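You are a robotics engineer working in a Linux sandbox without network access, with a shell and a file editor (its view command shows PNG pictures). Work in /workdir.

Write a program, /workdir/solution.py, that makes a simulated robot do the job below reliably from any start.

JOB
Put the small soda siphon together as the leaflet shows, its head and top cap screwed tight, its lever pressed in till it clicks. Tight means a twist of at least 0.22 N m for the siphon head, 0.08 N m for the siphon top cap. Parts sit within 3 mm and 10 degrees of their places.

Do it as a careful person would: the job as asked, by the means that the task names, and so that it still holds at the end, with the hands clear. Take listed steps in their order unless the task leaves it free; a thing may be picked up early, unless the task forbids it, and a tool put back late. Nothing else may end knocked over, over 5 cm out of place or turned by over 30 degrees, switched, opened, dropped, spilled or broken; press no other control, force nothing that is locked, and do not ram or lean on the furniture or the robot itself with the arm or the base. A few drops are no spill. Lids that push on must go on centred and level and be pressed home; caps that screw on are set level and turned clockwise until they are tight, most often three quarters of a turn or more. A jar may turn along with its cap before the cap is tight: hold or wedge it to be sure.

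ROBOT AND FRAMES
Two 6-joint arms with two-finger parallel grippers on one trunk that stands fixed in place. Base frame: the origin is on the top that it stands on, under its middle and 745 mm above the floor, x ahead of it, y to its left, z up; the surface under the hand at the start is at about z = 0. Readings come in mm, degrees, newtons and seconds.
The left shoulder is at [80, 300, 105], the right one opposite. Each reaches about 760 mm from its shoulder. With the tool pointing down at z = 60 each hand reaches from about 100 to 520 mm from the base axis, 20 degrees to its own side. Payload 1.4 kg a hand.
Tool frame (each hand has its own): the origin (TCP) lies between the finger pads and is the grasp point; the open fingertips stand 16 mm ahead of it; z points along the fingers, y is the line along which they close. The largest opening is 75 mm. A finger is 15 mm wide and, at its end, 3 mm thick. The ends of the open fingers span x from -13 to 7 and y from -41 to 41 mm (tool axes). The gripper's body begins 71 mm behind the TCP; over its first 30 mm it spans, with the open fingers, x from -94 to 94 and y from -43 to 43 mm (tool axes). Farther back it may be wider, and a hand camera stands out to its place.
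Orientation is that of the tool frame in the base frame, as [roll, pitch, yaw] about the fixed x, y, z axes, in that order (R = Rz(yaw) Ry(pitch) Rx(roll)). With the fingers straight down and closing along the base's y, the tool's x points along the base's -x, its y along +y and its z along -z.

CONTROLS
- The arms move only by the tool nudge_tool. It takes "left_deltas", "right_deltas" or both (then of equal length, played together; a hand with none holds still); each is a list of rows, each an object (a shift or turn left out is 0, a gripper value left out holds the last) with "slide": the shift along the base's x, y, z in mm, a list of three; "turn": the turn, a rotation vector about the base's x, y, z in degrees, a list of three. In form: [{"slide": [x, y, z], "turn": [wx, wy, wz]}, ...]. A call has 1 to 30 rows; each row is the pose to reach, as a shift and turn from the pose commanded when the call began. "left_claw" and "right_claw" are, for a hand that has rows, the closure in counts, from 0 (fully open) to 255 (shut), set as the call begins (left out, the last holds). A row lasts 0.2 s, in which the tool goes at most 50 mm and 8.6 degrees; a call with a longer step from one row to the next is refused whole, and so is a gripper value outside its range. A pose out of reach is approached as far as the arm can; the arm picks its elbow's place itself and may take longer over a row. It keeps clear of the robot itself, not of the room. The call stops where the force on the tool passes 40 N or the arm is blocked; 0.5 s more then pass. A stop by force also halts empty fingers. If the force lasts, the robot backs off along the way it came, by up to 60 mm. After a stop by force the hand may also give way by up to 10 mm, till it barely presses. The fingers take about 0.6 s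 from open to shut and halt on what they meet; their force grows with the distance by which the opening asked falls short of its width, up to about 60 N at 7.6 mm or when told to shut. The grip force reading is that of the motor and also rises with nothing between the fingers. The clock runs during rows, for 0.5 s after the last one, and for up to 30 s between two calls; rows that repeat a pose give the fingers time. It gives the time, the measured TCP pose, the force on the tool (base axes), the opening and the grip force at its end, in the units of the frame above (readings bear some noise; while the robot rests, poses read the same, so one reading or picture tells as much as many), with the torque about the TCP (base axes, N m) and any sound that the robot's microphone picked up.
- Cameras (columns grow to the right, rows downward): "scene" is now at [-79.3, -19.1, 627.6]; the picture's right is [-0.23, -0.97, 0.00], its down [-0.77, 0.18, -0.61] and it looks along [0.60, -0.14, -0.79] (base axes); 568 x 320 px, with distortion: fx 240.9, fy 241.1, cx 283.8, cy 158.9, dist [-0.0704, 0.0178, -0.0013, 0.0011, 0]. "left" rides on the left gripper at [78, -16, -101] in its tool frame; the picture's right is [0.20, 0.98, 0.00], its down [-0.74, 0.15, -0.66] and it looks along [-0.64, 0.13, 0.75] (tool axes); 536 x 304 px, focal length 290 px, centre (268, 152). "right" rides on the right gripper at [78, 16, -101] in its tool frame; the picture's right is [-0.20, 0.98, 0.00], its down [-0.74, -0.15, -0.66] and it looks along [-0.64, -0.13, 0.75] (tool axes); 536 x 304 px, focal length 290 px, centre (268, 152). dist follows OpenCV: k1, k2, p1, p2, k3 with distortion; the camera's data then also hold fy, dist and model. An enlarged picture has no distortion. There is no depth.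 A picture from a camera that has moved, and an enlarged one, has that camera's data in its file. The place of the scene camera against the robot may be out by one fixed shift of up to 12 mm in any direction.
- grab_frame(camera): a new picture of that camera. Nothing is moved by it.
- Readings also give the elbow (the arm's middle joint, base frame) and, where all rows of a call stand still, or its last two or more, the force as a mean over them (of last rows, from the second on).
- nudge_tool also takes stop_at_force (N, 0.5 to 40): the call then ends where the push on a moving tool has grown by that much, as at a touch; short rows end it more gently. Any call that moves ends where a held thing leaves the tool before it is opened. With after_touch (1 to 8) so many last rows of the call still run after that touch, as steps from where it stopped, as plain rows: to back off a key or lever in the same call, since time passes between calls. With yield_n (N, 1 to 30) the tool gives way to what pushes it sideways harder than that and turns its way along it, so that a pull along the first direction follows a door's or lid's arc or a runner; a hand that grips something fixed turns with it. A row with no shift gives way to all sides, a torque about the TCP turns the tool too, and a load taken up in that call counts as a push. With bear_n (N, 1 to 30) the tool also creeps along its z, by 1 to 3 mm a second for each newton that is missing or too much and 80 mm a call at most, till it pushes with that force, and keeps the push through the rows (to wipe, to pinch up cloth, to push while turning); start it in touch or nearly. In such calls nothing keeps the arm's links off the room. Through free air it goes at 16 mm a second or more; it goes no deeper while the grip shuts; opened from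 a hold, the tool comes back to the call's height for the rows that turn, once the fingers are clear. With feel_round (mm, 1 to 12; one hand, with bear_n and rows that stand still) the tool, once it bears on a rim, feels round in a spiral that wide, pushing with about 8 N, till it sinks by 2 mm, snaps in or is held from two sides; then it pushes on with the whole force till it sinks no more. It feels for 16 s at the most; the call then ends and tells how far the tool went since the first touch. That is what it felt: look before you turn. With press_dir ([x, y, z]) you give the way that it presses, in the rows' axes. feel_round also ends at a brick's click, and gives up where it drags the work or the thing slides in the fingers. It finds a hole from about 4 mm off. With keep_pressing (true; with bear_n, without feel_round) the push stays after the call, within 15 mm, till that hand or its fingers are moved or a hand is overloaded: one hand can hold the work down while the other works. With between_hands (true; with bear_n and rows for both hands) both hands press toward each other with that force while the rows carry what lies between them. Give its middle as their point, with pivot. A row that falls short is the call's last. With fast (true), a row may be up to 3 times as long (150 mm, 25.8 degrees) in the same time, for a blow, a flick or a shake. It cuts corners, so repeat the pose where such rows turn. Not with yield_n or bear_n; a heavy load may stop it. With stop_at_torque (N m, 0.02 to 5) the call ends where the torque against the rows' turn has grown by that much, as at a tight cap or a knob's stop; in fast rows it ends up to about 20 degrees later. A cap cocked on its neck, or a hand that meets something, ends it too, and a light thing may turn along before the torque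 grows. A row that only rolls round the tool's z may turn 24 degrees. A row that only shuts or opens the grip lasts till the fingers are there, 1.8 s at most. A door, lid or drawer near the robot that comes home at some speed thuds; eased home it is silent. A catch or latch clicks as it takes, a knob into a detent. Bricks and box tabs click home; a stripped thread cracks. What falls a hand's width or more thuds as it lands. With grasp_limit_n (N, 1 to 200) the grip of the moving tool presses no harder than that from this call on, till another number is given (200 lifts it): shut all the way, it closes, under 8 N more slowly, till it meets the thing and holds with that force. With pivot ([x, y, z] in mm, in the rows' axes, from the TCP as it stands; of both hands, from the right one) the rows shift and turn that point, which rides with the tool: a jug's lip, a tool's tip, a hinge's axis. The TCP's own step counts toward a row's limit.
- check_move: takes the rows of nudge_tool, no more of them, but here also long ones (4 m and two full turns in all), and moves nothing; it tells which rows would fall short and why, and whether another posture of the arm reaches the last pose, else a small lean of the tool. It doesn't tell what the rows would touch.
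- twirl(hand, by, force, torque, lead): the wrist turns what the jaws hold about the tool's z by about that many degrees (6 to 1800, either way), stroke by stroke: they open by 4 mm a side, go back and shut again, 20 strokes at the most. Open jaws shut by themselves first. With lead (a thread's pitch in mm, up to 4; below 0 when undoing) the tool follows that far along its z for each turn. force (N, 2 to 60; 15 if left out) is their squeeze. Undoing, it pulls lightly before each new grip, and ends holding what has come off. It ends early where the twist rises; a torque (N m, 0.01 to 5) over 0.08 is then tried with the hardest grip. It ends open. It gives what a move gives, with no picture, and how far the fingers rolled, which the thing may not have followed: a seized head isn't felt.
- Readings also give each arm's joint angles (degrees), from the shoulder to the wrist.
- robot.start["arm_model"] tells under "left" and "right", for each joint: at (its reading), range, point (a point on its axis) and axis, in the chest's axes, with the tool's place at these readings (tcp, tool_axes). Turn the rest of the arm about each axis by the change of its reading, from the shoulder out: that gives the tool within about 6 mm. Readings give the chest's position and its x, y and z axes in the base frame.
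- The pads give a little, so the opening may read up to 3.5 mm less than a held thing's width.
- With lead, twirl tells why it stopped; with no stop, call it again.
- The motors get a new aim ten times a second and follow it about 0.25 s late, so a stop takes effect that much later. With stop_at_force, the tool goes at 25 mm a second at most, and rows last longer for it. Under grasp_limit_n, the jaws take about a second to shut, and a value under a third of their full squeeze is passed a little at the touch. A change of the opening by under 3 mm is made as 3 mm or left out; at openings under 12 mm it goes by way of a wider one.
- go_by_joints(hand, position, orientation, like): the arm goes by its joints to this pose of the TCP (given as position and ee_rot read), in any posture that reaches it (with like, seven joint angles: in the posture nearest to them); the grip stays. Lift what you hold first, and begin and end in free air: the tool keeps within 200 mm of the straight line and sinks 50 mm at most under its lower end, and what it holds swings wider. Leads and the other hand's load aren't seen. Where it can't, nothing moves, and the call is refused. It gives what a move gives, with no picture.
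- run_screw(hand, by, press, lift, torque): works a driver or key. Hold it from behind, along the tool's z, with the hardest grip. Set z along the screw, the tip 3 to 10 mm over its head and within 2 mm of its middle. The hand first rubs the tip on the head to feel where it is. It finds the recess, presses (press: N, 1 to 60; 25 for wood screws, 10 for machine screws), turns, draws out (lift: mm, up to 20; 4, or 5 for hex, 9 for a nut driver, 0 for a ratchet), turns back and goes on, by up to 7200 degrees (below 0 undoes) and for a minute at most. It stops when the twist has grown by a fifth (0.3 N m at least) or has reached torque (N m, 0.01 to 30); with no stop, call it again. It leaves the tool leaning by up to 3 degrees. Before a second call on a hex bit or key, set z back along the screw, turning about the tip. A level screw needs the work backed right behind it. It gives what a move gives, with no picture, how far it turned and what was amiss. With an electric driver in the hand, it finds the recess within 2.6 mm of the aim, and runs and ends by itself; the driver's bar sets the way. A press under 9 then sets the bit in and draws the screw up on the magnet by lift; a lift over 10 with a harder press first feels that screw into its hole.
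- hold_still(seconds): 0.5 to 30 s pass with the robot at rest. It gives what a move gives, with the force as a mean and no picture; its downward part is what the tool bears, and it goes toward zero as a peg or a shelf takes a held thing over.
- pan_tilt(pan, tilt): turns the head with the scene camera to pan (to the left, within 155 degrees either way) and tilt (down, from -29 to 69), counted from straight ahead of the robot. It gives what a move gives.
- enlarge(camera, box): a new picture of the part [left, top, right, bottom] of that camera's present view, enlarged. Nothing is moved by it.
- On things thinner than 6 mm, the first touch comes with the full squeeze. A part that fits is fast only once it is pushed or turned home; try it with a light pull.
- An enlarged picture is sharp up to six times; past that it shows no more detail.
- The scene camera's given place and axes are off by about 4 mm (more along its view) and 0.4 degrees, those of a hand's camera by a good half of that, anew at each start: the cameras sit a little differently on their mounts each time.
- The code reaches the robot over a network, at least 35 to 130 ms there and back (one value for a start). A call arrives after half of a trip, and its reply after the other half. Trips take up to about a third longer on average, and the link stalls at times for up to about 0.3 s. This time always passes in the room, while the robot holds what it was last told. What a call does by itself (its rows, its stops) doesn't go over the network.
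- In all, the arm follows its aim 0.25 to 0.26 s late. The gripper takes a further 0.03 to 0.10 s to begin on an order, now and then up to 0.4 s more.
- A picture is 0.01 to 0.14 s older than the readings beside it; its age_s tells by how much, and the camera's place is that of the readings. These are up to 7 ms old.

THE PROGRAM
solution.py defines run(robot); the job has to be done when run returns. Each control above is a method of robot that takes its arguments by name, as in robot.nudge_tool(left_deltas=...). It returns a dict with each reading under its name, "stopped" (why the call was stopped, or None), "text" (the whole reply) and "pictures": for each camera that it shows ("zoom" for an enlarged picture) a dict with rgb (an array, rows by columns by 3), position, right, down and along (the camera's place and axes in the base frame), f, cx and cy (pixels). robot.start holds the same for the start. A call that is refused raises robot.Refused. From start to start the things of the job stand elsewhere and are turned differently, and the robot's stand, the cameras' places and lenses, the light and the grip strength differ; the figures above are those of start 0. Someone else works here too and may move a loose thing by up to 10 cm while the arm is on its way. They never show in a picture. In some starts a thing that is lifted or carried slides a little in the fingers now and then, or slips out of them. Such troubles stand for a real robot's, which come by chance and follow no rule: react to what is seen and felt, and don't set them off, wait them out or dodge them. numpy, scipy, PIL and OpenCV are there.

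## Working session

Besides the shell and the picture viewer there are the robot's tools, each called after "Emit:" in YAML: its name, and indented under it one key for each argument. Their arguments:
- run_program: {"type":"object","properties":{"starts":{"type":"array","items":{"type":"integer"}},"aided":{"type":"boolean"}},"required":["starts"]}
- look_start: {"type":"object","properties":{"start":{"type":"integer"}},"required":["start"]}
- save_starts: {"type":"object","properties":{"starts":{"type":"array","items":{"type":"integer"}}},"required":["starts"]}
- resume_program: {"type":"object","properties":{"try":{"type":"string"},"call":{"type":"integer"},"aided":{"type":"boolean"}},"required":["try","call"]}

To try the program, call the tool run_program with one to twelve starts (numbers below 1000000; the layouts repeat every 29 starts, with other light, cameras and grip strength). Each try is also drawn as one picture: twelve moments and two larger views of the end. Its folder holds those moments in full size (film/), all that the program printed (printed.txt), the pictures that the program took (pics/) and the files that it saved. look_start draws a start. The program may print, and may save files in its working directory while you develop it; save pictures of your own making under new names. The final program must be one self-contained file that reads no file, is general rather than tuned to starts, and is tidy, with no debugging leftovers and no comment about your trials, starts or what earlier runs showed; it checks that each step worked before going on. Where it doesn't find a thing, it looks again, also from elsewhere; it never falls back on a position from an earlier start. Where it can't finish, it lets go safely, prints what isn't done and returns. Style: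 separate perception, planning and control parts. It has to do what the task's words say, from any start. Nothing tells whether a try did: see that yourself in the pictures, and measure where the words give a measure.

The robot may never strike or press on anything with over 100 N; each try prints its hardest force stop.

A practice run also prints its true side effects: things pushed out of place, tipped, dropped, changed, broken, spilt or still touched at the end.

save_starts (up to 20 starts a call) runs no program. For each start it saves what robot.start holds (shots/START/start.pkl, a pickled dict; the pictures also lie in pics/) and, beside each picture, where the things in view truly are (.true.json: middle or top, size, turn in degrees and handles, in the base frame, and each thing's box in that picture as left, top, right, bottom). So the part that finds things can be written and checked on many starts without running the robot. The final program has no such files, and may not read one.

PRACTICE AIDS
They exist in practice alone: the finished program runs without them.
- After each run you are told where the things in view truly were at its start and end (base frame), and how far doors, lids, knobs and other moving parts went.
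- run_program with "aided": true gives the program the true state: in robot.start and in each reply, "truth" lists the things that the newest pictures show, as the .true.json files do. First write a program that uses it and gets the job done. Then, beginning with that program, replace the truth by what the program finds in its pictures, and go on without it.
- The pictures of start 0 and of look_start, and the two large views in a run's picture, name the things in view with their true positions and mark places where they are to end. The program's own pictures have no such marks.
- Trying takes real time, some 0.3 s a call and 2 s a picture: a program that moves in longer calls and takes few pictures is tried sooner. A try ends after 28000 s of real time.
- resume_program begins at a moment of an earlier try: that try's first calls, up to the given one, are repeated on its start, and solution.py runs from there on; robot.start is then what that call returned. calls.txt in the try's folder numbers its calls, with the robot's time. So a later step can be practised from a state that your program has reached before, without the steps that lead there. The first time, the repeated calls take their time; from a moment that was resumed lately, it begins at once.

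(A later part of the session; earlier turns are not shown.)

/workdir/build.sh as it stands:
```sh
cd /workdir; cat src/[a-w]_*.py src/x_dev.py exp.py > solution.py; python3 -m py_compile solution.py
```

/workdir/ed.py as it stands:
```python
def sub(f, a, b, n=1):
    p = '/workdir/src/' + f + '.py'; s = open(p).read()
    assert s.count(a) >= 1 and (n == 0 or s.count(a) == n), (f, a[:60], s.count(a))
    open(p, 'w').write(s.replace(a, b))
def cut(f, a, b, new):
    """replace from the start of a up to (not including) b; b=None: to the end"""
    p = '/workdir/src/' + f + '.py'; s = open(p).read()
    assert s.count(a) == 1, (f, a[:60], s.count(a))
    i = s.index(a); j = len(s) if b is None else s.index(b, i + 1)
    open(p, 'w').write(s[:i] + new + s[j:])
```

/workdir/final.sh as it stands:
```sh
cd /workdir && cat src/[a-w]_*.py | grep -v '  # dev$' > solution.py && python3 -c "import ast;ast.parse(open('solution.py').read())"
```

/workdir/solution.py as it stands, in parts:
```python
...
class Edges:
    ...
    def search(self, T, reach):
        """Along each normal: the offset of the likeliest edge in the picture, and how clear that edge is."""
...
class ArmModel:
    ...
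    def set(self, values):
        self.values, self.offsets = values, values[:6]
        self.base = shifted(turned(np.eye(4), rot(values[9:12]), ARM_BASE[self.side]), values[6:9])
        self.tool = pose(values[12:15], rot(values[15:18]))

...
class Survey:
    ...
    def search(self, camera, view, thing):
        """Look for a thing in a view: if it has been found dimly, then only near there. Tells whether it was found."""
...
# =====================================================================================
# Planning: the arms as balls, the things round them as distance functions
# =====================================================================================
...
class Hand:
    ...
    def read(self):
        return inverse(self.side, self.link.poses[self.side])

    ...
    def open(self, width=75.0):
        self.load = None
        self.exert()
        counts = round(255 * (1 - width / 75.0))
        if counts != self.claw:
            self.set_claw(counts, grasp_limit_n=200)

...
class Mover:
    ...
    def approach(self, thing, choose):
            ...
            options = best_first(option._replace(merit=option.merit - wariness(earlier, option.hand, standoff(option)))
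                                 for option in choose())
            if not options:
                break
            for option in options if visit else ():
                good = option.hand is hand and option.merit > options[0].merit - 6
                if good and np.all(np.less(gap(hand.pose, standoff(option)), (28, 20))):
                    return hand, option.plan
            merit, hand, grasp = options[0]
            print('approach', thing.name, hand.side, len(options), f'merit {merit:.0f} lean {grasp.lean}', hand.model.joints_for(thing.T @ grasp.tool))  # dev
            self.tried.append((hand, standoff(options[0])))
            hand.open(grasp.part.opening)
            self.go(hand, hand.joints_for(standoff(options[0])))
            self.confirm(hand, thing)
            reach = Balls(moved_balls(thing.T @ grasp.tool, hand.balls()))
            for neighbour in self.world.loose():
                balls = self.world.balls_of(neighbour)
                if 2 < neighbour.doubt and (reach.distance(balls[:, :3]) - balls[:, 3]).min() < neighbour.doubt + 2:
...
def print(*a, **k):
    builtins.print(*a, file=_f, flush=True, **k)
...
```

```bash
cd /workdir && sh final.sh && python3 - <<'EOF'
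import ast, builtins, re, symtable
src=open('solution.py').read(); t=ast.parse(src)
st=symtable.symtable(src,'s','exec')
top={s.get_name() for s in st.get_symbols() if s.is_assigned() or s.is_imported() or s.is_namespace()}
def walk(tb):
    for s in tb.get_symbols():
        if s.is_global() and s.is_referenced() and s.get_name() not in top and not hasattr(builtins,s.get_name()): print('UNDEF',tb.get_name(),s.get_name())
        if tb.get_type()=='function' and s.is_local() and s.is_assigned() and not s.is_referenced() and not s.get_name().startswith(('_','.')) and not any(s.get_name() in [x.get_name() for x in c.get_symbols()] for c in tb.get_children()): print('unused local',tb.get_name(),s.get_name())
    for c in tb.get_children(): walk(c)
walk(st)
for n in ast.walk(t):
    if isinstance(n,(ast.FunctionDef,ast.ClassDef)) and not n.name.startswith('__'):
        if len(re.findall(r'\b'+n.name+r'\b',src))<2: print('unused',n.name)
for name in top:
    if len(re.findall(r'\b'+name+r'\b',src))<2: print('unused top',name)
attrs=set(re.findall(r'self\.(\w+)',src))
for a in attrs:
    if len(re.findall(r'\.'+a+r'\b',src))<2 and not re.search(r'def '+a+r'\b',src) and not re.search(r'\b'+a+r'\b *[,=]',src.replace('self.'+a,'')): print('attr once',a)
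print(len(src.splitlines()), max(map(len,src.splitlines())))
print([l for l in src.splitlines() if 'print(' in l or 'open(' in l and 'hand' not in l])
EOF
head -20 solution.py; cp solution.py bak/final_084.py; cp -r src bak/src_084
```

```text
unused local siphon_shape hidden
unused local measure_mount shape
unused local examine shape
unused local examine K
unused local search kinds
unused local find view
unused local find x
unused local find y
unused local hand_balls beside
unused local hand_balls s
unused local fitting_grasps up
unused local riddances tilt
unused local riddances place
unused local drags way
unused local resettings after
unused local resettings hand
unused local carries beside
unused local sweeps at
unused local rests outward
unused local send start
unused local follow at
unused local sweep lag
unused local approach merit
unused local stroke centre
unused local missing held
unused local check_table vanished
unused local face_slot slot
3304 120
['    def open(self, width=75.0):', '        self.open(width)', '            watcher.open()', "                print(f'Trouble: {trouble}')", "            print('Not done: ' + '; '.join(step.title for step in self.steps))", "            print('The siphon is put together.')"]
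import collections
import contextlib
import copy
import functools
import itertools
import math

import cv2
import numpy as np
from scipy import ndimage
from scipy.spatial.transform import Rotation

# =====================================================================================
# Geometry: poses are 4 x 4 matrices, lengths are millimetres, angles are degrees
# =====================================================================================

SIDES = ('left', 'right')
EX, EY, EZ = np.eye(3)
```

```bash
cd /workdir && cat > e1.py <<'EOF'
from ed import *
sub('m_moves', "            merit, hand, grasp = options[0]\n", "            _, hand, grasp = options[0]\n")
sub('m_moves', "f'merit {merit:.0f} lean", "f'merit {options[0].merit:.0f} lean")
sub('a_geom', "import collections\n", '''"""Puts the small soda siphon together: seal, tube, head (screwed tight), plunger, lever (pressed till it clicks),
spring and top cap (screwed tight).

Perception fits the parts' shapes to the edges in the pictures, and learns the arms' errors from them.
Planning chooses grasps, lookouts and paths that keep clear of all that is known.
Control moves the hands by those plans. The job checks each step, and tries it again where it went wrong.
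"""
import collections
''')
EOF
python3 e1.py && sh final.sh && cp solution.py bak/final_084.py
```

```text
(no output)
```

Emit:
run_program:
  starts: [123,124,125,126,127,128,129,130,131,132,133,134]

```text
start 123: the program ran to its end; ended at 1213 s after 796 calls; force stops 0; side effects: none; picture: runs/083_start123/film.png
truly, at the start (base frame, mm): small siphon bottle middle [246.0, 1.0, 93.0], turned -82.0 degrees; neck seal middle [450.0, 348.0, 6.0], turned 110.0 degrees; dip tube middle [382.0, 203.0, 100.0], turned -102.0 degrees; valve plunger middle [185.0, 119.0, 19.0], turned 19.0 degrees; siphon head middle [240.0, 308.0, 13.0], turned 0.0 degrees; siphon lever middle [33.0, -181.0, 7.0], turned -145.0 degrees; siphon top cap middle [282.0, 130.0, 14.0], turned 159.0 degrees; tube stand middle [382.0, 203.0, 25.0], turned -102.0 degrees; siphon leaflet middle [655.0, 146.0, 133.0], turned -136.0 degrees; bicarbonate box middle [95.0, -477.0, 85.0], turned -145.0 degrees
truly, at the end (base frame, mm): small siphon bottle middle [241.0, 4.0, 93.0], turned -169.0 degrees; valve plunger middle [240.0, 4.0, 224.0], turned -75.0 degrees; valve spring middle [241.0, 3.0, 231.0], turned -73.0 degrees; siphon head middle [228.0, 19.0, 202.0], turned -50.0 degrees; siphon lever middle [258.0, -16.0, 225.0], turned -49.0 degrees; siphon top cap middle [241.0, 4.0, 238.0], turned 135.0 degrees
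Trouble: the seal is not where it was
Trouble: the spring cannot be seen over the siphon
The siphon is put together.

start 124: the program ran to its end; ended at 1051 s after 729 calls; force stops 0; side effects: none; picture: runs/083_start124/film.png
truly, at the start (base frame, mm): small siphon bottle middle [295.0, 97.0, 93.0], turned 96.0 degrees; neck seal middle [389.0, 161.0, 6.0], turned -148.0 degrees; dip tube middle [480.0, 331.0, 100.0], turned -122.0 degrees; valve plunger middle [202.0, 11.0, 19.0], turned 123.0 degrees; valve spring middle [435.0, 96.0, 8.0], turned -92.0 degrees; siphon lever middle [293.0, 222.0, 7.0], turned 125.0 degrees; siphon top cap middle [190.0, -95.0, 14.0], turned 103.0 degrees; tube stand middle [480.0, 331.0, 25.0], turned -122.0 degrees; bicarbonate box middle [166.0, -407.0, 85.0], turned -145.0 degrees; siphon leaflet middle [746.0, 254.0, 133.0], turned -140.0 degrees
truly, at the end (base frame, mm): small siphon bottle middle [300.0, 98.0, 93.0], turned 84.0 degrees; dip tube middle [301.0, 99.0, 113.0], turned -163.0 degrees; siphon head middle [315.0, 86.0, 202.0], turned 141.0 degrees; siphon lever middle [279.0, 115.0, 225.0], turned 142.0 degrees; siphon top cap middle [300.0, 98.0, 238.0], turned 138.0 degrees
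The siphon is put together.

start 125: the program ran to its end; ended at 1569 s after 1033 calls; force stops 0; side effects: none; picture: runs/083_start125/film.png
truly, at the start (base frame, mm): small siphon bottle middle [394.0, -171.0, 93.0], turned 25.0 degrees; neck seal middle [308.0, 256.0, 6.0], turned -13.0 degrees; dip tube middle [400.0, 276.0, 100.0], turned -121.0 degrees; valve plunger middle [209.0, 181.0, 19.0], turned 4.0 degrees; siphon head middle [357.0, 441.0, 13.0], turned -47.0 degrees; siphon lever middle [299.0, -68.0, 7.0], turned 11.0 degrees; siphon top cap middle [402.0, 71.0, 14.0], turned 75.0 degrees; tube stand middle [400.0, 276.0, 25.0], turned -121.0 degrees; siphon leaflet middle [611.0, 387.0, 133.0], turned -85.0 degrees; bicarbonate box middle [655.0, -470.0, 85.0], turned -100.0 degrees
truly, at the end (base frame, mm): small siphon bottle middle [287.0, 34.0, 93.0], turned -19.0 degrees; valve spring middle [287.0, 34.0, 231.0], turned -125.0 degrees; siphon head middle [282.0, 15.0, 202.0], turned 74.0 degrees; siphon lever middle [295.0, 59.0, 225.0], turned 74.0 degrees; siphon top cap middle [287.0, 34.0, 238.0], turned 105.0 degrees
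Trouble: the lever is not where it was
Trouble: the lever cannot be seen over the siphon
Trouble: the spout cannot be seen
The siphon is put together.

start 126: the program ran to its end; ended at 1095 s after 746 calls; force stops 0; side effects: none; picture: runs/083_start126/film.png
truly, at the start (base frame, mm): small siphon bottle middle [130.0, -74.0, 93.0], turned -75.0 degrees; neck seal middle [157.0, 166.0, 6.0], turned 84.0 degrees; dip tube middle [335.0, 155.0, 100.0], turned -76.0 degrees; valve plunger middle [185.0, -246.0, 19.0], turned 142.0 degrees; valve spring middle [385.0, -234.0, 8.0], turned 156.0 degrees; siphon head middle [241.0, 282.0, 13.0], turned 96.0 degrees; siphon lever middle [252.0, -229.0, 7.0], turned 139.0 degrees; siphon top cap middle [432.0, 24.0, 14.0], turned -142.0 degrees; tube stand middle [335.0, 154.0, 25.0], turned -76.0 degrees; siphon leaflet middle [521.0, 444.0, 133.0], turned -86.0 degrees; bicarbonate box middle [555.0, -470.0, 85.0], turned -100.0 degrees
truly, at the end (base frame, mm): small siphon bottle middle [296.0, -6.0, 93.0], turned 141.0 degrees; siphon head middle [306.0, 11.0, 202.0], turned -122.0 degrees; siphon lever middle [282.0, -28.0, 225.0], turned -122.0 degrees; siphon top cap middle [296.0, -6.0, 238.0], turned -164.0 degrees
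The siphon is put together.

start 127: the program ran to its end; ended at 1134 s after 776 calls; force stops 0; side effects: none; picture: runs/083_start127/film.png
truly, at the start (base frame, mm): small siphon bottle middle [452.0, 345.0, 93.0], turned -132.0 degrees; neck seal middle [284.0, 91.0, 6.0], turned -60.0 degrees; dip tube middle [419.0, 220.0, 100.0], turned -134.0 degrees; valve plunger middle [172.0, -33.0, 19.0], turned -84.0 degrees; valve spring middle [74.0, 88.0, 8.0], turned -76.0 degrees; siphon head middle [339.0, -9.0, 13.0], turned -18.0 degrees; siphon lever middle [177.0, 72.0, 7.0], turned 139.0 degrees; siphon top cap middle [46.0, 150.0, 14.0], turned 135.0 degrees; tube stand middle [419.0, 220.0, 25.0], turned -134.0 degrees; siphon leaflet middle [684.0, 248.0, 133.0], turned -135.0 degrees
truly, at the end (base frame, mm): small siphon bottle middle [238.0, -2.0, 93.0], turned -74.0 degrees; valve plunger middle [239.0, -2.0, 224.0], turned 48.0 degrees; siphon head middle [250.0, -18.0, 202.0], turned 127.0 degrees; siphon lever middle [223.0, 19.0, 225.0], turned 127.0 degrees; siphon top cap middle [238.0, -2.0, 238.0], turned 57.0 degrees
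The siphon is put together.

start 128: the program ran to its end; ended at 1249 s after 827 calls; force stops 0; side effects: none; picture: runs/083_start128/film.png
truly, at the start (base frame, mm): small siphon bottle middle [280.0, 384.0, 93.0], turned 123.0 degrees; neck seal middle [376.0, 67.0, 6.0], turned 14.0 degrees; dip tube middle [537.0, 310.0, 100.0], turned -121.0 degrees; valve plunger middle [282.0, 219.0, 19.0], turned 159.0 degrees; siphon head middle [607.0, 422.0, 13.0], turned -70.0 degrees; siphon lever middle [273.0, 68.0, 7.0], turned -103.0 degrees; siphon top cap middle [234.0, -116.0, 14.0], turned 80.0 degrees; bicarbonate box middle [166.0, -407.0, 85.0], turned -145.0 degrees
truly, at the end (base frame, mm): small siphon bottle middle [335.0, -36.0, 93.0], turned -46.0 degrees; valve plunger middle [335.0, -36.0, 224.0], turned 60.0 degrees; siphon head middle [323.0, -20.0, 202.0], turned -52.0 degrees; siphon lever middle [351.0, -57.0, 225.0], turned -52.0 degrees; siphon top cap middle [335.0, -36.0, 238.0], turned 34.0 degrees
Trouble: the seal is not where it was
The siphon is put together.

start 129: the program ran to its end; ended at 1076 s after 774 calls; force stops 0; side effects: none; picture: runs/083_start129/film.png
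truly, at the start (base frame, mm): small siphon bottle middle [365.0, -246.0, 93.0], turned -51.0 degrees; neck seal middle [491.0, 67.0, 6.0], turned 74.0 degrees; dip tube middle [364.0, 227.0, 100.0], turned -57.0 degrees; valve plunger middle [404.0, 90.0, 19.0], turned -30.0 degrees; siphon head middle [275.0, 354.0, 13.0], turned 107.0 degrees; siphon lever middle [501.0, -61.0, 7.0], turned 110.0 degrees; siphon top cap middle [238.0, 44.0, 14.0], turned 61.0 degrees; tube stand middle [364.0, 227.0, 25.0], turned -57.0 degrees; siphon leaflet middle [576.0, 434.0, 133.0], turned -95.0 degrees; bicarbonate box middle [655.0, -470.0, 85.0], turned -100.0 degrees
truly, at the end (base frame, mm): small siphon bottle middle [345.0, -37.0, 93.0], turned 72.0 degrees; siphon head middle [359.0, -51.0, 202.0], turned 134.0 degrees; siphon lever middle [326.0, -18.0, 225.0], turned 135.0 degrees; siphon top cap middle [345.0, -37.0, 238.0], turned 52.0 degrees
The siphon is put together.

start 130: the program ran to its end; ended at 1227 s after 831 calls; force stops 0; side effects: none; picture: runs/083_start130/film.png
truly, at the start (base frame, mm): small siphon bottle middle [417.0, 292.0, 93.0], turned -160.0 degrees; neck seal middle [333.0, 125.0, 6.0], turned -100.0 degrees; dip tube middle [493.0, 188.0, 100.0], turned -133.0 degrees; valve plunger middle [181.0, 175.0, 19.0], turned 179.0 degrees; valve spring middle [86.0, 134.0, 8.0], turned 27.0 degrees; siphon head middle [214.0, 116.0, 13.0], turned -120.0 degrees; siphon lever middle [238.0, -293.0, 7.0], turned -36.0 degrees; siphon top cap middle [267.0, 14.0, 14.0], turned 83.0 degrees; tube stand middle [492.0, 188.0, 25.0], turned -133.0 degrees; bicarbonate box middle [131.0, -513.0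, 85.0], turned -145.0 degrees; siphon leaflet middle [717.0, 110.0, 133.0], turned -134.0 degrees
truly, at the end (base frame, mm): small siphon bottle middle [366.0, -20.0, 93.0], turned 117.0 degrees; siphon head middle [363.0, -39.0, 202.0], turned 79.0 degrees; siphon lever middle [371.0, 6.0, 225.0], turned 80.0 degrees; siphon top cap middle [366.0, -20.0, 238.0], turned 98.0 degrees
Trouble: the right hand was stopped: stopped in row 8 (right hand): the held thing left the tool; the commanded pose is now the measured one
The siphon is put together.

start 131: the program ran to its end; ended at 1078 s after 769 calls; force stops 0; side effects: none; picture: runs/083_start131/film.png
truly, at the start (base frame, mm): small siphon bottle middle [478.0, -17.0, 93.0], turned -20.0 degrees; neck seal middle [219.0, 100.0, 6.0], turned -179.0 degrees; dip tube middle [407.0, 160.0, 100.0], turned -113.0 degrees; valve plunger middle [174.0, -135.0, 19.0], turned 61.0 degrees; siphon head middle [132.0, 83.0, 15.0], turned 166.0 degrees; siphon lever middle [349.0, -91.0, 7.0], turned 28.0 degrees; siphon top cap middle [517.0, -291.0, 14.0], turned -64.0 degrees; tube stand middle [407.0, 160.0, 25.0], turned -113.0 degrees; siphon leaflet middle [599.0, 345.0, 133.0], turned -90.0 degrees; bicarbonate box middle [655.0, -570.0, 85.0], turned -100.0 degrees
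truly, at the end (base frame, mm): small siphon bottle middle [320.0, 19.0, 93.0], turned -123.0 degrees; siphon head middle [313.0, 1.0, 202.0], turned 67.0 degrees; siphon lever middle [331.0, 43.0, 225.0], turned 67.0 degrees; siphon top cap middle [320.0, 19.0, 238.0], turned -7.0 degrees
Trouble: the cap is not where it was
The siphon is put together.

start 132: the program ran to its end; ended at 1151 s after 776 calls; force stops 0; side effects: none; picture: runs/083_start132/film.png
truly, at the start (base frame, mm): small siphon bottle middle [323.0, 197.0, 93.0], turned -128.0 degrees; neck seal middle [272.0, 43.0, 6.0], turned 24.0 degrees; dip tube middle [498.0, 232.0, 100.0], turned -124.0 degrees; valve plunger middle [134.0, -66.0, 19.0], turned -100.0 degrees; siphon head middle [387.0, 112.0, 13.0], turned -23.0 degrees; siphon lever middle [330.0, -3.0, 7.0], turned -93.0 degrees; siphon top cap middle [175.0, 212.0, 14.0], turned -61.0 degrees; tube stand middle [498.0, 231.0, 25.0], turned -124.0 degrees; bicarbonate box middle [202.0, -442.0, 85.0], turned -145.0 degrees; siphon leaflet middle [757.0, 158.0, 133.0], turned -138.0 degrees
truly, at the end (base frame, mm): small siphon bottle middle [278.0, -95.0, 93.0], turned 132.0 degrees; valve plunger middle [278.0, -95.0, 224.0], turned 105.0 degrees; valve spring middle [277.0, -94.0, 231.0], turned -68.0 degrees; siphon head middle [267.0, -80.0, 202.0], turned -54.0 degrees; siphon lever middle [294.0, -117.0, 225.0], turned -53.0 degrees; siphon top cap middle [278.0, -95.0, 238.0], turned -161.0 degrees; bicarbonate box middle [202.0, -442.0, 85.0], turned -145.0 degrees
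The siphon is put together.

start 133: the program ran to its end; ended at 1019 s after 725 calls; force stops 0; side effects: none; picture: runs/083_start133/film.png
truly, at the start (base frame, mm): small siphon bottle middle [227.0, -68.0, 93.0], turned 108.0 degrees; neck seal middle [145.0, 149.0, 6.0], turned 93.0 degrees; dip tube middle [511.0, 277.0, 100.0], turned -117.0 degrees; valve plunger middle [442.0, 171.0, 19.0], turned -73.0 degrees; valve spring middle [417.0, 216.0, 8.0], turned -77.0 degrees; siphon head middle [427.0, 51.0, 13.0], turned -64.0 degrees; siphon lever middle [304.0, -175.0, 7.0], turned 153.0 degrees; siphon top cap middle [69.0, -141.0, 14.0], turned -30.0 degrees; tube stand middle [509.0, 277.0, 25.0], turned -117.0 degrees; bicarbonate box middle [202.0, -442.0, 85.0], turned -145.0 degrees; siphon leaflet middle [772.0, 198.0, 133.0], turned -142.0 degrees
truly, at the end (base frame, mm): small siphon bottle middle [217.0, -68.0, 93.0], turned 107.0 degrees; dip tube middle [217.0, -68.0, 113.0], turned -171.0 degrees; siphon head middle [201.0, -78.0, 202.0], turned 32.0 degrees; siphon lever middle [240.0, -54.0, 225.0], turned 31.0 degrees; siphon top cap middle [217.0, -68.0, 238.0], turned 15.0 degrees; bicarbonate box middle [202.0, -442.0, 85.0], turned -145.0 degrees
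The siphon is put together.

start 134: the program ran to its end; ended at 1151 s after 788 calls; force stops 0; side effects: none; picture: runs/083_start134/film.png
truly, at the start (base frame, mm): small siphon bottle middle [465.0, 88.0, 93.0], turned 34.0 degrees; neck seal middle [588.0, 380.0, 6.0], turned -28.0 degrees; dip tube middle [398.0, 282.0, 100.0], turned -166.0 degrees; valve plunger middle [284.0, 205.0, 19.0], turned 76.0 degrees; siphon head middle [483.0, 372.0, 13.0], turned -150.0 degrees; siphon lever middle [335.0, -14.0, 7.0], turned 155.0 degrees; siphon top cap middle [211.0, -63.0, 14.0], turned -5.0 degrees; tube stand middle [398.0, 282.0, 25.0], turned -166.0 degrees; bicarbonate box middle [237.0, -407.0, 85.0], turned -145.0 degrees; siphon leaflet middle [792.0, 239.0, 133.0], turned -136.0 degrees
truly, at the end (base frame, mm): small siphon bottle middle [381.0, 54.0, 93.0], turned 129.0 degrees; neck seal middle [381.0, 54.0, 184.0], turned 57.0 degrees; siphon head middle [398.0, 43.0, 202.0], turned 146.0 degrees; siphon lever middle [360.0, 69.0, 225.0], turned 146.0 degrees; siphon top cap middle [381.0, 54.0, 238.0], turned 24.0 degrees; bicarbonate box middle [237.0, -407.0, 85.0], turned -145.0 degrees
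The siphon is put together.
```

View /workdir/runs/083_start125/film.png

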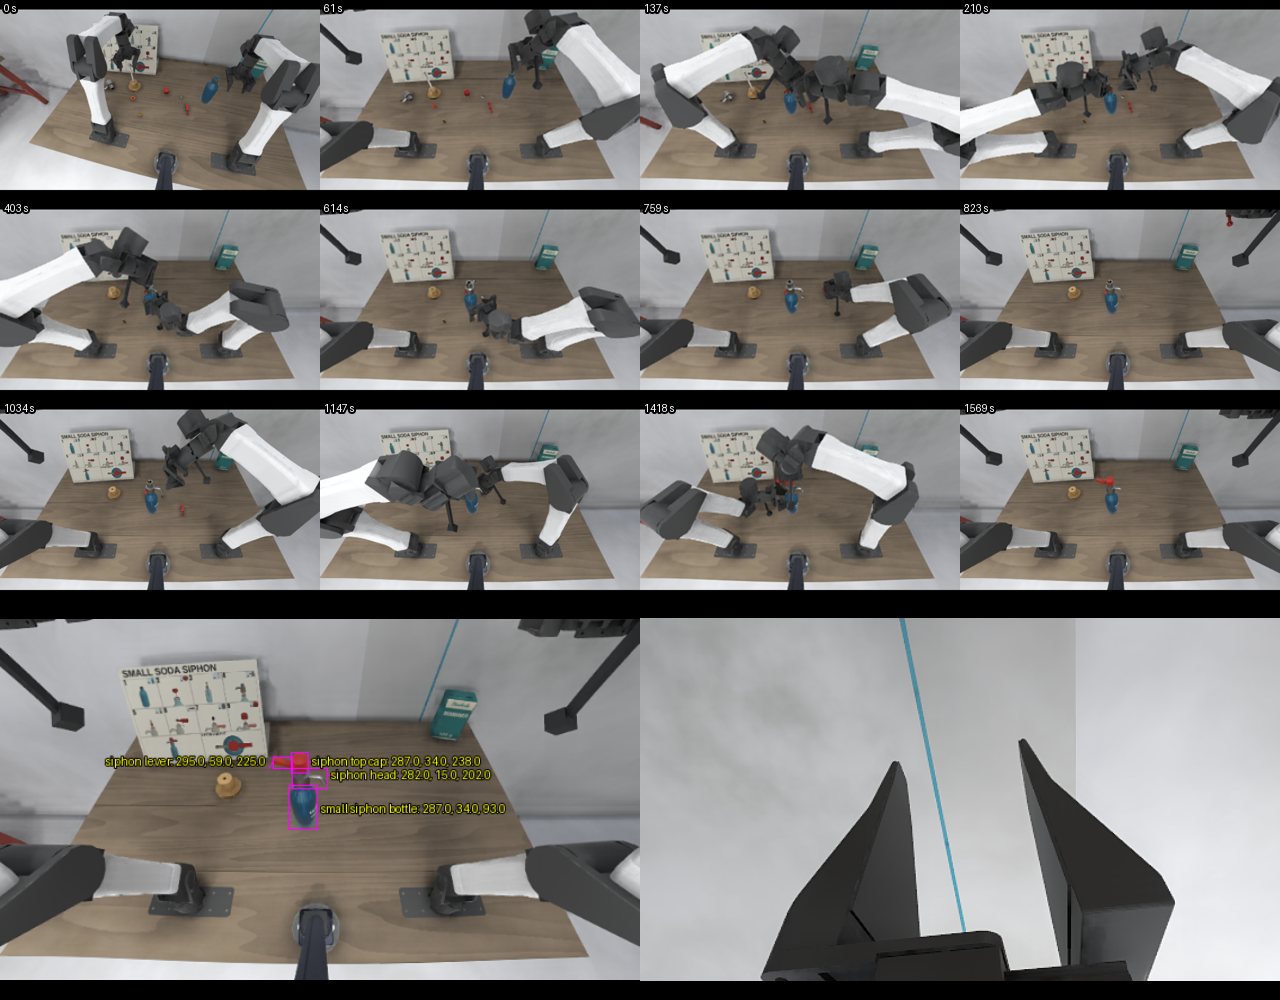

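```bash
cd /workdir; ls runs/083_start125 runs/083_start125/film; ls runs/083_start125/pics | wc -l; head -5 runs/083_start125/calls.txt; cat runs/083_start125/printed.txt; cat start0/pics/*.json | head -c 1500
```

```text
runs/083_start125:
calls.txt
film
film.png
pics
printed.txt
solution.py

runs/083_start125/film:
00_0s.png
01_61s.png
02_137s.png
03_210s.png
04_403s.png
05_614s.png
06_759s.png
07_823s.png
08_1034s.png
09_1147s.png
10_1418s.png
11_1569s.png
498
1 2.3 s nudge_tool
2 2.4 s grab_frame
3 5.4 s nudge_tool
4 5.6 s grab_frame
5 8.6 s nudge_tool
Trouble: the lever is not where it was
Trouble: the lever cannot be seen over the siphon
Trouble: the spout cannot be seen
The siphon is put together.
{"position": [320.2, 280.5, 212.8], "right": [-0.2042, 0.9789, 0.0022], "down": [0.7578, 0.1566, 0.6334], "along": [0.6198, 0.131, -0.7738], "f": 290.3, "cx": 268.0, "cy": 152.0, "age_s": 0.042}{"position": [323.2, -279.5, 221.0], "right": [0.201, 0.9796, -0.0014], "down": [0.7617, -0.1553, 0.6292], "along": [0.6161, -0.1275, -0.7773], "f": 290.3, "cx": 268.0, "cy": 152.0, "age_s": 0.022}{"position": [-79.3, -19.1, 627.6], "right": [-0.2293, -0.9734, 0.0], "down": [-0.7701, 0.1814, -0.6116], "along": [0.5953, -0.1402, -0.7912], "f": 240.9, "cx": 283.8, "cy": 158.9, "fy": 241.1, "dist": [-0.0704, 0.0178, -0.0013, 0.0011, 0], "model": "radial", "age_s": 0.036}
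```

```bash
cd /workdir && awk '$2>740 && $2<1060' runs/083_start125/calls.txt | awk '{printf "%s:%d%s ", $1,$2,substr($4,1,1)}'; echo; ls runs/083_start125/pics | grep png | tr '\n' ' ' | cut -c1-6000; cat mont.py
```

```text
508:743n 509:743e 510:745n 511:745n 512:746n 513:747n 514:748n 515:750n 516:750n 517:752n 518:752e 519:755n 520:755e 521:757n 522:758n 523:759n 524:760n 525:761n 526:762n 527:762n 528:764n 529:764e 530:767n 531:769n 532:769e 533:770n 534:773n 535:773e 536:774n 537:775e 538:776n 539:777n 540:778n 541:780n 542:781n 543:782n 544:782e 545:783g 546:787n 547:787e 548:787g 549:791n 550:792e 551:794n 552:795n 553:796n 554:798n 555:798e 556:798e 557:803n 558:803e 559:804e 560:805e 561:805e 562:809n 563:809e 564:812n 565:813n 566:814n 567:814e 568:814g 569:815g 570:815g 571:815g 572:818n 573:822n 574:822g 575:822e 576:822e 577:823e 578:823e 579:823e 580:823e 581:824e 582:829n 583:830g 584:836n 585:836g 586:837e 587:840n 588:840g 589:845n 590:849n 591:849g 592:855n 593:855g 594:860n 595:861g 596:864n 597:864g 598:871n 599:874n 600:874g 601:881n 602:881g 603:881e 604:887n 605:891n 606:891e 607:893n 608:894n 609:895n 610:895n 611:897n 612:898n 613:899n 614:900n 615:901e 616:902n 617:906n 618:906g 619:906e 620:907e 621:907g 622:907g 623:907g 624:911n 625:911g 626:911e 627:912e 628:912e 629:912e 630:912e 631:917n 632:917g 633:917e 634:918e 635:924n 636:924g 637:929n 638:929g 639:936n 640:936g 641:941n 642:946n 643:946g 644:951n 645:951g 646:951e 647:957n 648:957g 649:963n 650:963g 651:967n 652:967g 653:973n 654:973g 655:979n 656:979g 657:984n 658:985g 659:992n 660:992g 661:995n 662:995g 663:999n 664:999g 665:1001e 666:1005n 667:1009n 668:1010e 669:1013n 670:1016n 671:1017e 672:1021n 673:1024n 674:1024e 675:1027n 676:1031n 677:1031e 678:1033n 679:1033n 680:1034g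 681:1034g 682:1034e 683:1036n 684:1036g 685:1036g 686:1036g 687:1037e 688:1037e 689:1038e 690:1043n 691:1043e 692:1044n 693:1046n 694:1046e 695:1048n 696:1048e 697:1050n 698:1051n 699:1053n 700:1053n 701:1055n 702:1055e 703:1056g 
000_left.png 000_right.png 000_scene.png 002_left.png 005_right.png 010_scene.png 011_scene.png 012_zoom.png 013_zoom.png 014_zoom.png 015_zoom.png 016_zoom.png 017_zoom.png 018_zoom.png 019_zoom.png 020_zoom.png 023_zoom.png 025_zoom.png 029_zoom.png 032_zoom.png 036_zoom.png 038_zoom.png 041_zoom.png 048_right.png 052_right.png 060_zoom.png 063_zoom.png 066_zoom.png 069_zoom.png 081_zoom.png 082_scene.png 086_zoom.png 087_zoom.png 089_zoom.png 095_zoom.png 096_zoom.png 100_zoom.png 101_zoom.png 1086_zoom.png 109_zoom.png 112_zoom.png 116_zoom.png 118_zoom.png 128_zoom.png 129_scene.png 131_zoom.png 133_zoom.png 137_zoom.png 138_zoom.png 143_zoom.png 144_zoom.png 180_zoom.png 184_zoom.png 187_zoom.png 190_zoom.png 196_zoom.png 201_zoom.png 216_zoom.png 219_zoom.png 223_zoom.png 225_zoom.png 234_zoom.png 235_scene.png 237_zoom.png 240_zoom.png 245_zoom.png 247_zoom.png 250_zoom.png 251_zoom.png 256_zoom.png 257_zoom.png 268_zoom.png 269_zoom.png 278_zoom.png 279_zoom.png 282_zoom.png 286_zoom.png 298_zoom.png 453_zoom.png 454_zoom.png 455_zoom.png 456_zoom.png 460_zoom.png 463_zoom.png 465_zoom.png 482_zoom.png 483_scene.png 485_zoom.png 486_zoom.png 489_zoom.png 494_zoom.png 495_zoom.png 498_zoom.png 499_zoom.png 514_zoom.png 518_zoom.png 521_zoom.png 530_zoom.png 534_zoom.png 535_zoom.png 538_zoom.png 541_scene.png 542_scene.png 543_zoom.png 545_right.png 546_zoom.png 547_zoom.png 549_zoom.png 552_zoom.png 554_zoom.png 563_zoom.png 565_zoom.png 575_zoom.png 578_zoom.png 581_zoom.png 583_zoom.png 590_zoom.png 591_scene.png 593_zoom.png 594_right.png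 596_zoom.png 601_zoom.png 602_zoom.png 604_zoom.png 605_zoom.png 606_zoom.png 607_zoom.png 609_zoom.png 613_zoom.png 614_scene.png 615_scene.png 616_left.png 617_right.png 620_scene.png 621_zoom.png 622_zoom.png 623_zoom.png 624_zoom.png 625_zoom.png 626_zoom.png 627_zoom.png 629_left.png 631_left.png 632_zoom.png 634_left.png 637_left.png 639_left.png 641_left.png 643_left.png 647_left.png 649_left.png 650_zoom.png 653_zoom.png 662_zoom.png 665_right.png 666_zoom.png 667_zoom.png 668_scene.png 669_left.png 670_right.png 672_scene.png 673_zoom.png 674_zoom.png 675_zoom.png 676_zoom.png 677_zoom.png 679_right.png 680_zoom.png 681_zoom.png 683_left.png 685_right.png 687_right.png 690_left.png 692_left.png 693_zoom.png 695_right.png 698_right.png 700_left.png 702_right.png 704_left.png 706_right.png 708_left.png 710_left.png 712_right.png 713_zoom.png 716_zoom.png 720_zoom.png 723_zoom.png 726_zoom.png 729_scene.png 730_scene.png 731_zoom.png 733_right.png 734_right.png 735_right.png 736_zoom.png 737_zoom.png 738_zoom.png 740_zoom.png 743_zoom.png 745_zoom.png 751_zoom.png 752_scene.png 754_zoom.png 755_right.png 757_zoom.png 762_zoom.png 763_zoom.png 768_zoom.png 769_zoom.png 782_zoom.png 783_zoom.png 802_zoom.png 805_zoom.png 808_zoom.png 810_zoom.png 818_zoom.png 819_scene.png 822_zoom.png 823_zoom.png 825_zoom.png 830_zoom.png 831_zoom.png 834_zoom.png 835_zoom.png 838_zoom.png 839_zoom.png 842_zoom.png 843_zoom.png 851_zoom.png 853_zoom.png 856_zoom.png 858_zoom.png 867_zoom.png 868_scene.png 871_zoom.png 872_zoom.png 875_zoom.png 878_zoom.png 879_zoom.png 888_zoom.png 889_zoom.png 890_zoom.png 898_zoom.png 899_zoom.png 900_zoom.png 908_zoom.png 911_zoom.png 930_zoom.png 
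import sys, cv2, numpy as np
def mont(files, out, cols=2, scale=1.0, label=True):
    ims=[cv2.imread(f) if isinstance(f,str) else f for f in files]
    h=max(i.shape[0] for i in ims); w=max(i.shape[1] for i in ims)
    rows=(len(ims)+cols-1)//cols
    M=np.zeros((rows*h,cols*w,3),np.uint8)
    for k,i in enumerate(ims):
        r,c=divmod(k,cols); M[r*h:r*h+i.shape[0],c*w:c*w+i.shape[1]]=i
        if label and isinstance(files[k],str):
            cv2.putText(M,'/'.join(files[k].split('/')[-3:]).replace('pics/',''),(c*w+3,r*h+12),cv2.FONT_HERSHEY_SIMPLEX,0.4,(0,255,255),1)
    if scale!=1: M=cv2.resize(M,None,fx=scale,fy=scale,interpolation=cv2.INTER_CUBIC if scale>1 else cv2.INTER_AREA)
    cv2.imwrite(out,M)
if __name__=='__main__':
    mont(sys.argv[4:],sys.argv[1],int(sys.argv[2]),float(sys.argv[3]))
```

```bash
cd /workdir/runs/083_start125/pics && python3 /workdir/mont.py /workdir/tmp/a.png 4 0.6 593_zoom.png 594_right.png 596_zoom.png 601_zoom.png 602_zoom.png 604_zoom.png 605_zoom.png 606_zoom.png 607_zoom.png 609_zoom.png 613_zoom.png 614_scene.png 653_zoom.png 662_zoom.png 665_right.png 666_zoom.png 667_zoom.png 668_scene.png 672_scene.png 673_zoom.png; python3 -c "
from PIL import Image; print(Image.open('/workdir/tmp/a.png').size)"
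```

```text
(1363, 960)
```

View /workdir/tmp/a.png

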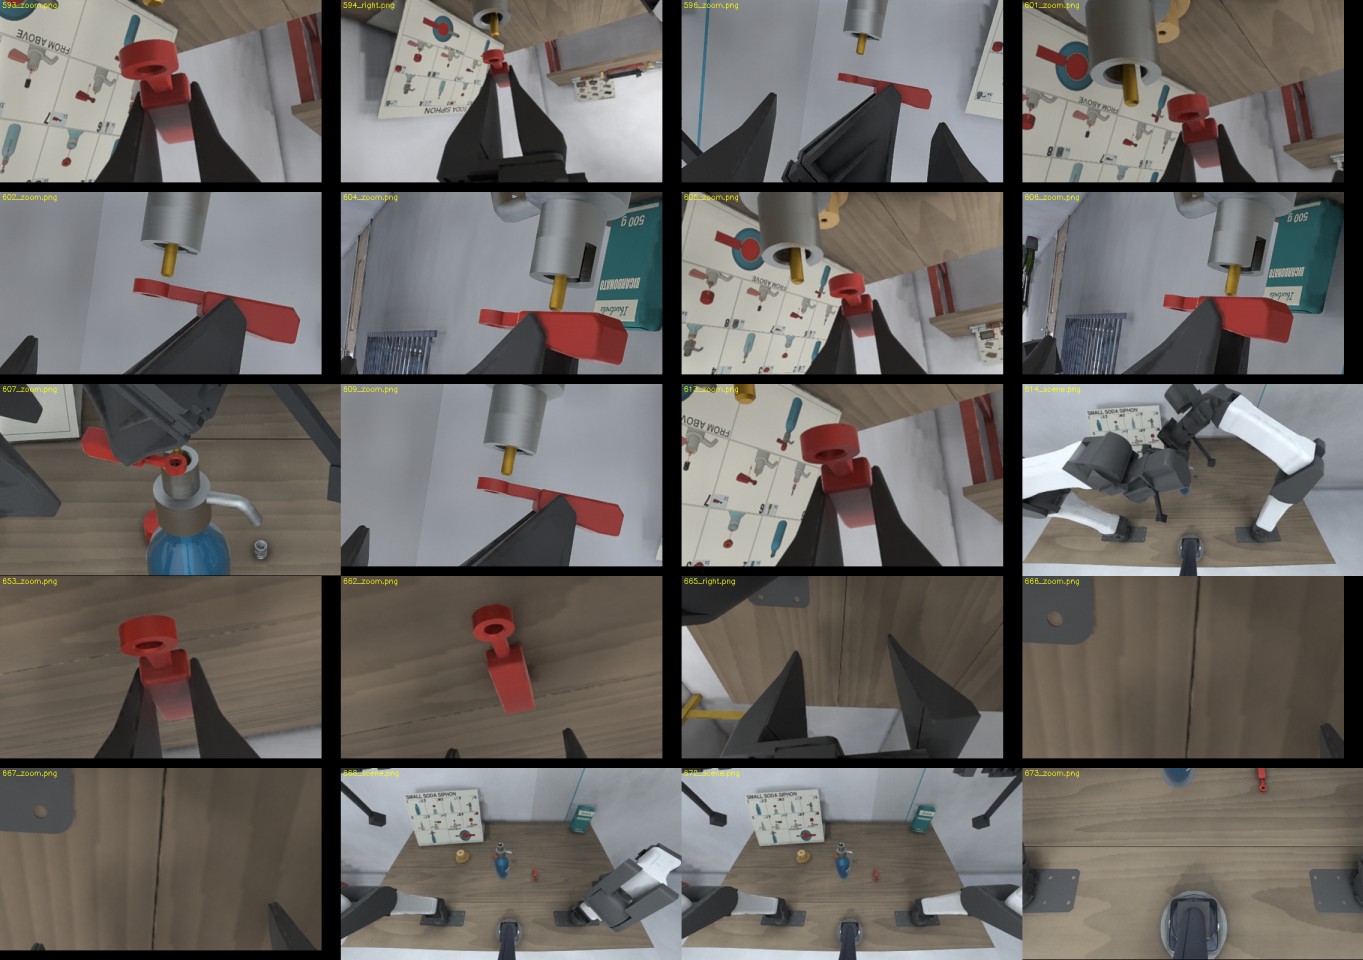

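```bash
cd /workdir && sh build.sh && cat src/x_dev.py | head -90; cat o.sh; cat tr.py
```

```text
import pickle, os, builtins
np.set_printoptions(precision=2, suppress=True, linewidth=200)
_f = open('out.txt', 'w')
def print(*a, **k):
    builtins.print(*a, file=_f, flush=True, **k)
os.makedirs('tr', exist_ok=True); _n = [0]
def trace(tag, view, items, fit=None):
    _n[0] += 1; k = 1.5
    im = cv2.resize(view.rgb[..., ::-1], None, fx=k, fy=k, interpolation=cv2.INTER_CUBIC)
    for shape, T in items:
        e = Edges(view, shape, T, spacing=6)
        if len(e):
            for p in e.pixels(T)[0]: cv2.circle(im, tuple(int(v) for v in np.round(((p+.5)*k-.5)*16)), 14, (0,255,0), -1, cv2.LINE_AA, 4)
    text = f'{_n[0]} {tag}' + (f' {fit.score:.2f} n{fit.count:.0f}' if fit else '')
    cv2.putText(im, text, (3, 18), 0, 0.6, (0,255,255), 2); cv2.imwrite(f'tr/{_n[0]:03d}.jpg', im)
    pickle.dump(dict(tag=tag, rgb=view.rgb, frame=view.frame, f=view.f, centre=view.centre, dist=view.dist, poses=[T for _, T in items], covers=[T for _, T in view.covers], fit=fit and (fit.score, fit.T)), open(f'tr/{_n[0]:03d}.pkl', 'wb'))
    print('  #', text, *([fit.position, 'axis', np.degrees(fit.axis[:2])] if fit else []))
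NAMES = {'bottle':'small siphon bottle','seal':'neck seal','tube':'dip tube','head':'siphon head','plunger':'valve plunger','lever':'siphon lever','spring':'valve spring','cap':'siphon top cap'}
def state(hand, tag=''):
    r = hand.link.readings
    print(f'{tag} t{r["clock"]} {hand.side} p', hand.pose[:3,3], 'lag', hand.lag, 'E', hand.effort(twisting=True), 'F', hand.force, 'M', hand.torque, 'w', hand.opening, r[hand.side+'_grip_force'], r['stopped'] if 'stopped' in r else '', {k: v for k, v in r.items() if not k.startswith(('left', 'right', 'chest', 'head pan', 'clock', 'text', 'pictures', 'stopped', 'truth'))})
_calls = [0]; _call = Link.call; _truth = {}
def _counted(self, tool, **a):
    r = _call(self, tool, **a); _calls[0] += 1
    if r.get('heard'): print('  SOUND', _calls[0], r['heard'])
    if r.get('stopped'): print('  STOPPED', _calls[0], r['stopped'])
    for t in r.get('truth') or []:
        o = _truth.get(t['name'])
        if o is None or norm(np.subtract(o['centre'], t['centre'])) > 30: pass
        _truth[t['name']] = t
    return r
Link.call = _counted
class _P(pickle.Pickler):
    def persistent_id(s, o):
        if isinstance(o, type) and globals().get(o.__name__) is o and o.__module__ == Link.__module__: return ('cls', o.__name__)
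        if isinstance(o, Part) and PARTS[o.name] is o: return ('part', o.name)
        if isinstance(o, Body): return ('body', o.name)
        if isinstance(o, Shape):
            for k, v in SHAPES.items():
                if v is o: return ('shape', k)
        if o is s.robot: return ('robot', 0)
class _U(pickle.Unpickler):
    def persistent_load(s, k): return s.robot if k[0] == 'robot' else {'cls': globals(), 'part': PARTS, 'body': BODIES, 'shape': SHAPES}[k[0]][k[1]]
import time; _t0 = time.time()
def checkpoint(job, title):
    m = job.mover; k = 12 - len(job.steps)
    if k and not os.path.exists(f'ck_{k}.pkl'):
        for v in m.eyes.whole.values(): v._tone = {}
        m.link.call('hold_still', seconds=0.5)
        with open(f'ck_{k}.pkl', 'wb') as f:
            p = _P(f); p.robot = m.link.robot; p.dump((m, _calls[0]))
    print(f'===== STEP {k} {title}: call {_calls[0]} clock {m.link.readings["clock"]} real {time.time() - _t0:.0f} cpu {time.process_time():.0f}')
def resume(robot, run, k):
    import glob
    with open(glob.glob(f'/workdir/runs/{run}/ck_{k}.pkl')[0], 'rb') as f:
        u = _U(f); u.robot = robot; m, _calls[0] = u.load()
    real = globals()['Mover']; globals()['Mover'] = lambda robot: m
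    job = Job(robot); globals()['Mover'] = real; job.steps = job.steps[k:]
    return job
_log = open('log.pkl', 'wb'); _send = Hand.send
def _logged(self, aims, **o):
    a0, q0 = self.aim, self.read; r = _send(self, aims, **o)
    pickle.dump(dict(side=self.side, a0=a0, q0=q0, aims=np.array(aims), q=self.read, F=self.force, M=self.torque, load=self.load and self.load.name, stopped=r['stopped'], o=o, w=self.opening, t=r['clock']), _log); _log.flush()
    return r
Hand.send = _logged
DROP = []; Thing.former = None
_travel = Hand.travel
def _dropping(self, corners, speed=36.0):
    if self.load is not None and self.load.name in DROP:
        DROP.remove(self.load.name)
        path = np.vstack([between_joints(a, b, 8.0)[1:] for a, b in zip(corners, corners[1:])])
        rng = np.random.default_rng(int(abs(path.sum()) * 10)); k = int(len(path) * rng.uniform(0.1, 1.0))
        self.follow([self.aim] + list(path[:max(2, k)]), speed); claw = self.claw
        print('DROPPING', self.load.name, (self.pose @ self.load.in_hand)[:3, 3])
        self.set_claw(max(0, round(255 * (1 - (self.opening + 12) / 75)))); self.send([self.aim] * 2); self.set_claw(claw); self.send([self.aim] * 3)
        raise Trouble('dropped on purpose: ' + self.load.name)
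    return _travel(self, corners, speed)
Hand.travel = _dropping
_run = run
def run(robot):
    import traceback
    try: (resume(robot, *RESUME).run if RESUME else lambda: _run(robot))()
    except Exception: print(traceback.format_exc()); builtins.print(traceback.format_exc()[-600:])
    builtins.print('\n'.join(l[:110] for l in open('out.txt').read().split('\n') if l.startswith(('Trouble', 'Not done', 'The siphon', '  STOPPED', 'no click', 'Traceback'))))
RESUME = None
# o.sh [run] : condensed out.txt
d=/workdir/runs/$1; [ -n "$1" -a -d "$d" ] || d=$(ls -d /workdir/runs/${1:-}* | tail -1)
cut -c1-${W:-170} $d/out.txt | grep -v "single\|# [0-9]* siphon\|examine\|gone \[\]\|mount"
import sys,glob
from mont import mont
run=sorted(glob.glob('/workdir/runs/*'))[-1] if sys.argv[1]=='-' else sorted(glob.glob(f'/workdir/runs/{sys.argv[1]}*'))[0]
ns=[]
for a in sys.argv[4:]:
    if '-' in a: x,y=a.split('-'); ns+=range(int(x),int(y)+1)
    else: ns.append(int(a))
fs=[f for n in ns for f in glob.glob(f'{run}/tr/{n:03d}.jpg')]
mont(fs,'/workdir/tmp/a.png',int(sys.argv[2]),float(sys.argv[3]),label=False)
```

Emit:
run_program:
  starts: [125,123]

```text
start 125: the program ran to its end; ended at 1221 s after 823 calls; force stops 0; side effects: none; picture: runs/084_start125/film.png
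truly, at the start (base frame, mm): small siphon bottle middle [394.0, -171.0, 93.0], turned 25.0 degrees; neck seal middle [308.0, 256.0, 6.0], turned -13.0 degrees; dip tube middle [400.0, 276.0, 100.0], turned -121.0 degrees; valve plunger middle [209.0, 181.0, 19.0], turned 4.0 degrees; siphon head middle [357.0, 441.0, 13.0], turned -47.0 degrees; siphon lever middle [299.0, -68.0, 7.0], turned 11.0 degrees; siphon top cap middle [402.0, 71.0, 14.0], turned 75.0 degrees; tube stand middle [400.0, 276.0, 25.0], turned -121.0 degrees; siphon leaflet middle [611.0, 387.0, 133.0], turned -85.0 degrees; bicarbonate box middle [655.0, -470.0, 85.0], turned -100.0 degrees
truly, at the end (base frame, mm): small siphon bottle middle [284.0, 34.0, 93.0], turned -19.0 degrees; valve spring middle [284.0, 35.0, 231.0], turned -125.0 degrees; siphon head middle [279.0, 15.0, 202.0], turned 73.0 degrees; siphon lever middle [292.0, 59.0, 225.0], turned 73.0 degrees; siphon top cap middle [284.0, 34.0, 238.0], turned 99.0 degrees
The siphon is put together.

start 123: the program ran to its end; ended at 1153 s after 794 calls; force stops 0; side effects: none; picture: runs/084_start123/film.png
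truly, at the start (base frame, mm): small siphon bottle middle [246.0, 1.0, 93.0], turned -82.0 degrees; neck seal middle [450.0, 348.0, 6.0], turned 110.0 degrees; dip tube middle [382.0, 203.0, 100.0], turned -102.0 degrees; valve plunger middle [185.0, 119.0, 19.0], turned 19.0 degrees; siphon head middle [240.0, 308.0, 13.0], turned 0.0 degrees; siphon lever middle [33.0, -181.0, 7.0], turned -145.0 degrees; siphon top cap middle [282.0, 130.0, 14.0], turned 159.0 degrees; tube stand middle [382.0, 203.0, 25.0], turned -102.0 degrees; siphon leaflet middle [655.0, 146.0, 133.0], turned -136.0 degrees; bicarbonate box middle [95.0, -477.0, 85.0], turned -145.0 degrees
truly, at the end (base frame, mm): small siphon bottle middle [245.0, -7.0, 93.0], turned 17.0 degrees; valve plunger middle [245.0, -6.0, 224.0], turned 71.0 degrees; valve spring middle [245.0, -5.0, 231.0], turned -98.0 degrees; siphon head middle [234.0, 9.0, 202.0], turned -56.0 degrees; siphon lever middle [260.0, -28.0, 225.0], turned -55.0 degrees; siphon top cap middle [245.0, -7.0, 238.0], turned 127.0 degrees
  STOPPED 153 stopped in row 8 (left hand): the held thing left the tool; the commanded pose is now the measur
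Trouble: the left hand was stopped: stopped in row 8 (left hand): the held thing left the tool; the commanded 
The siphon is put together.
```

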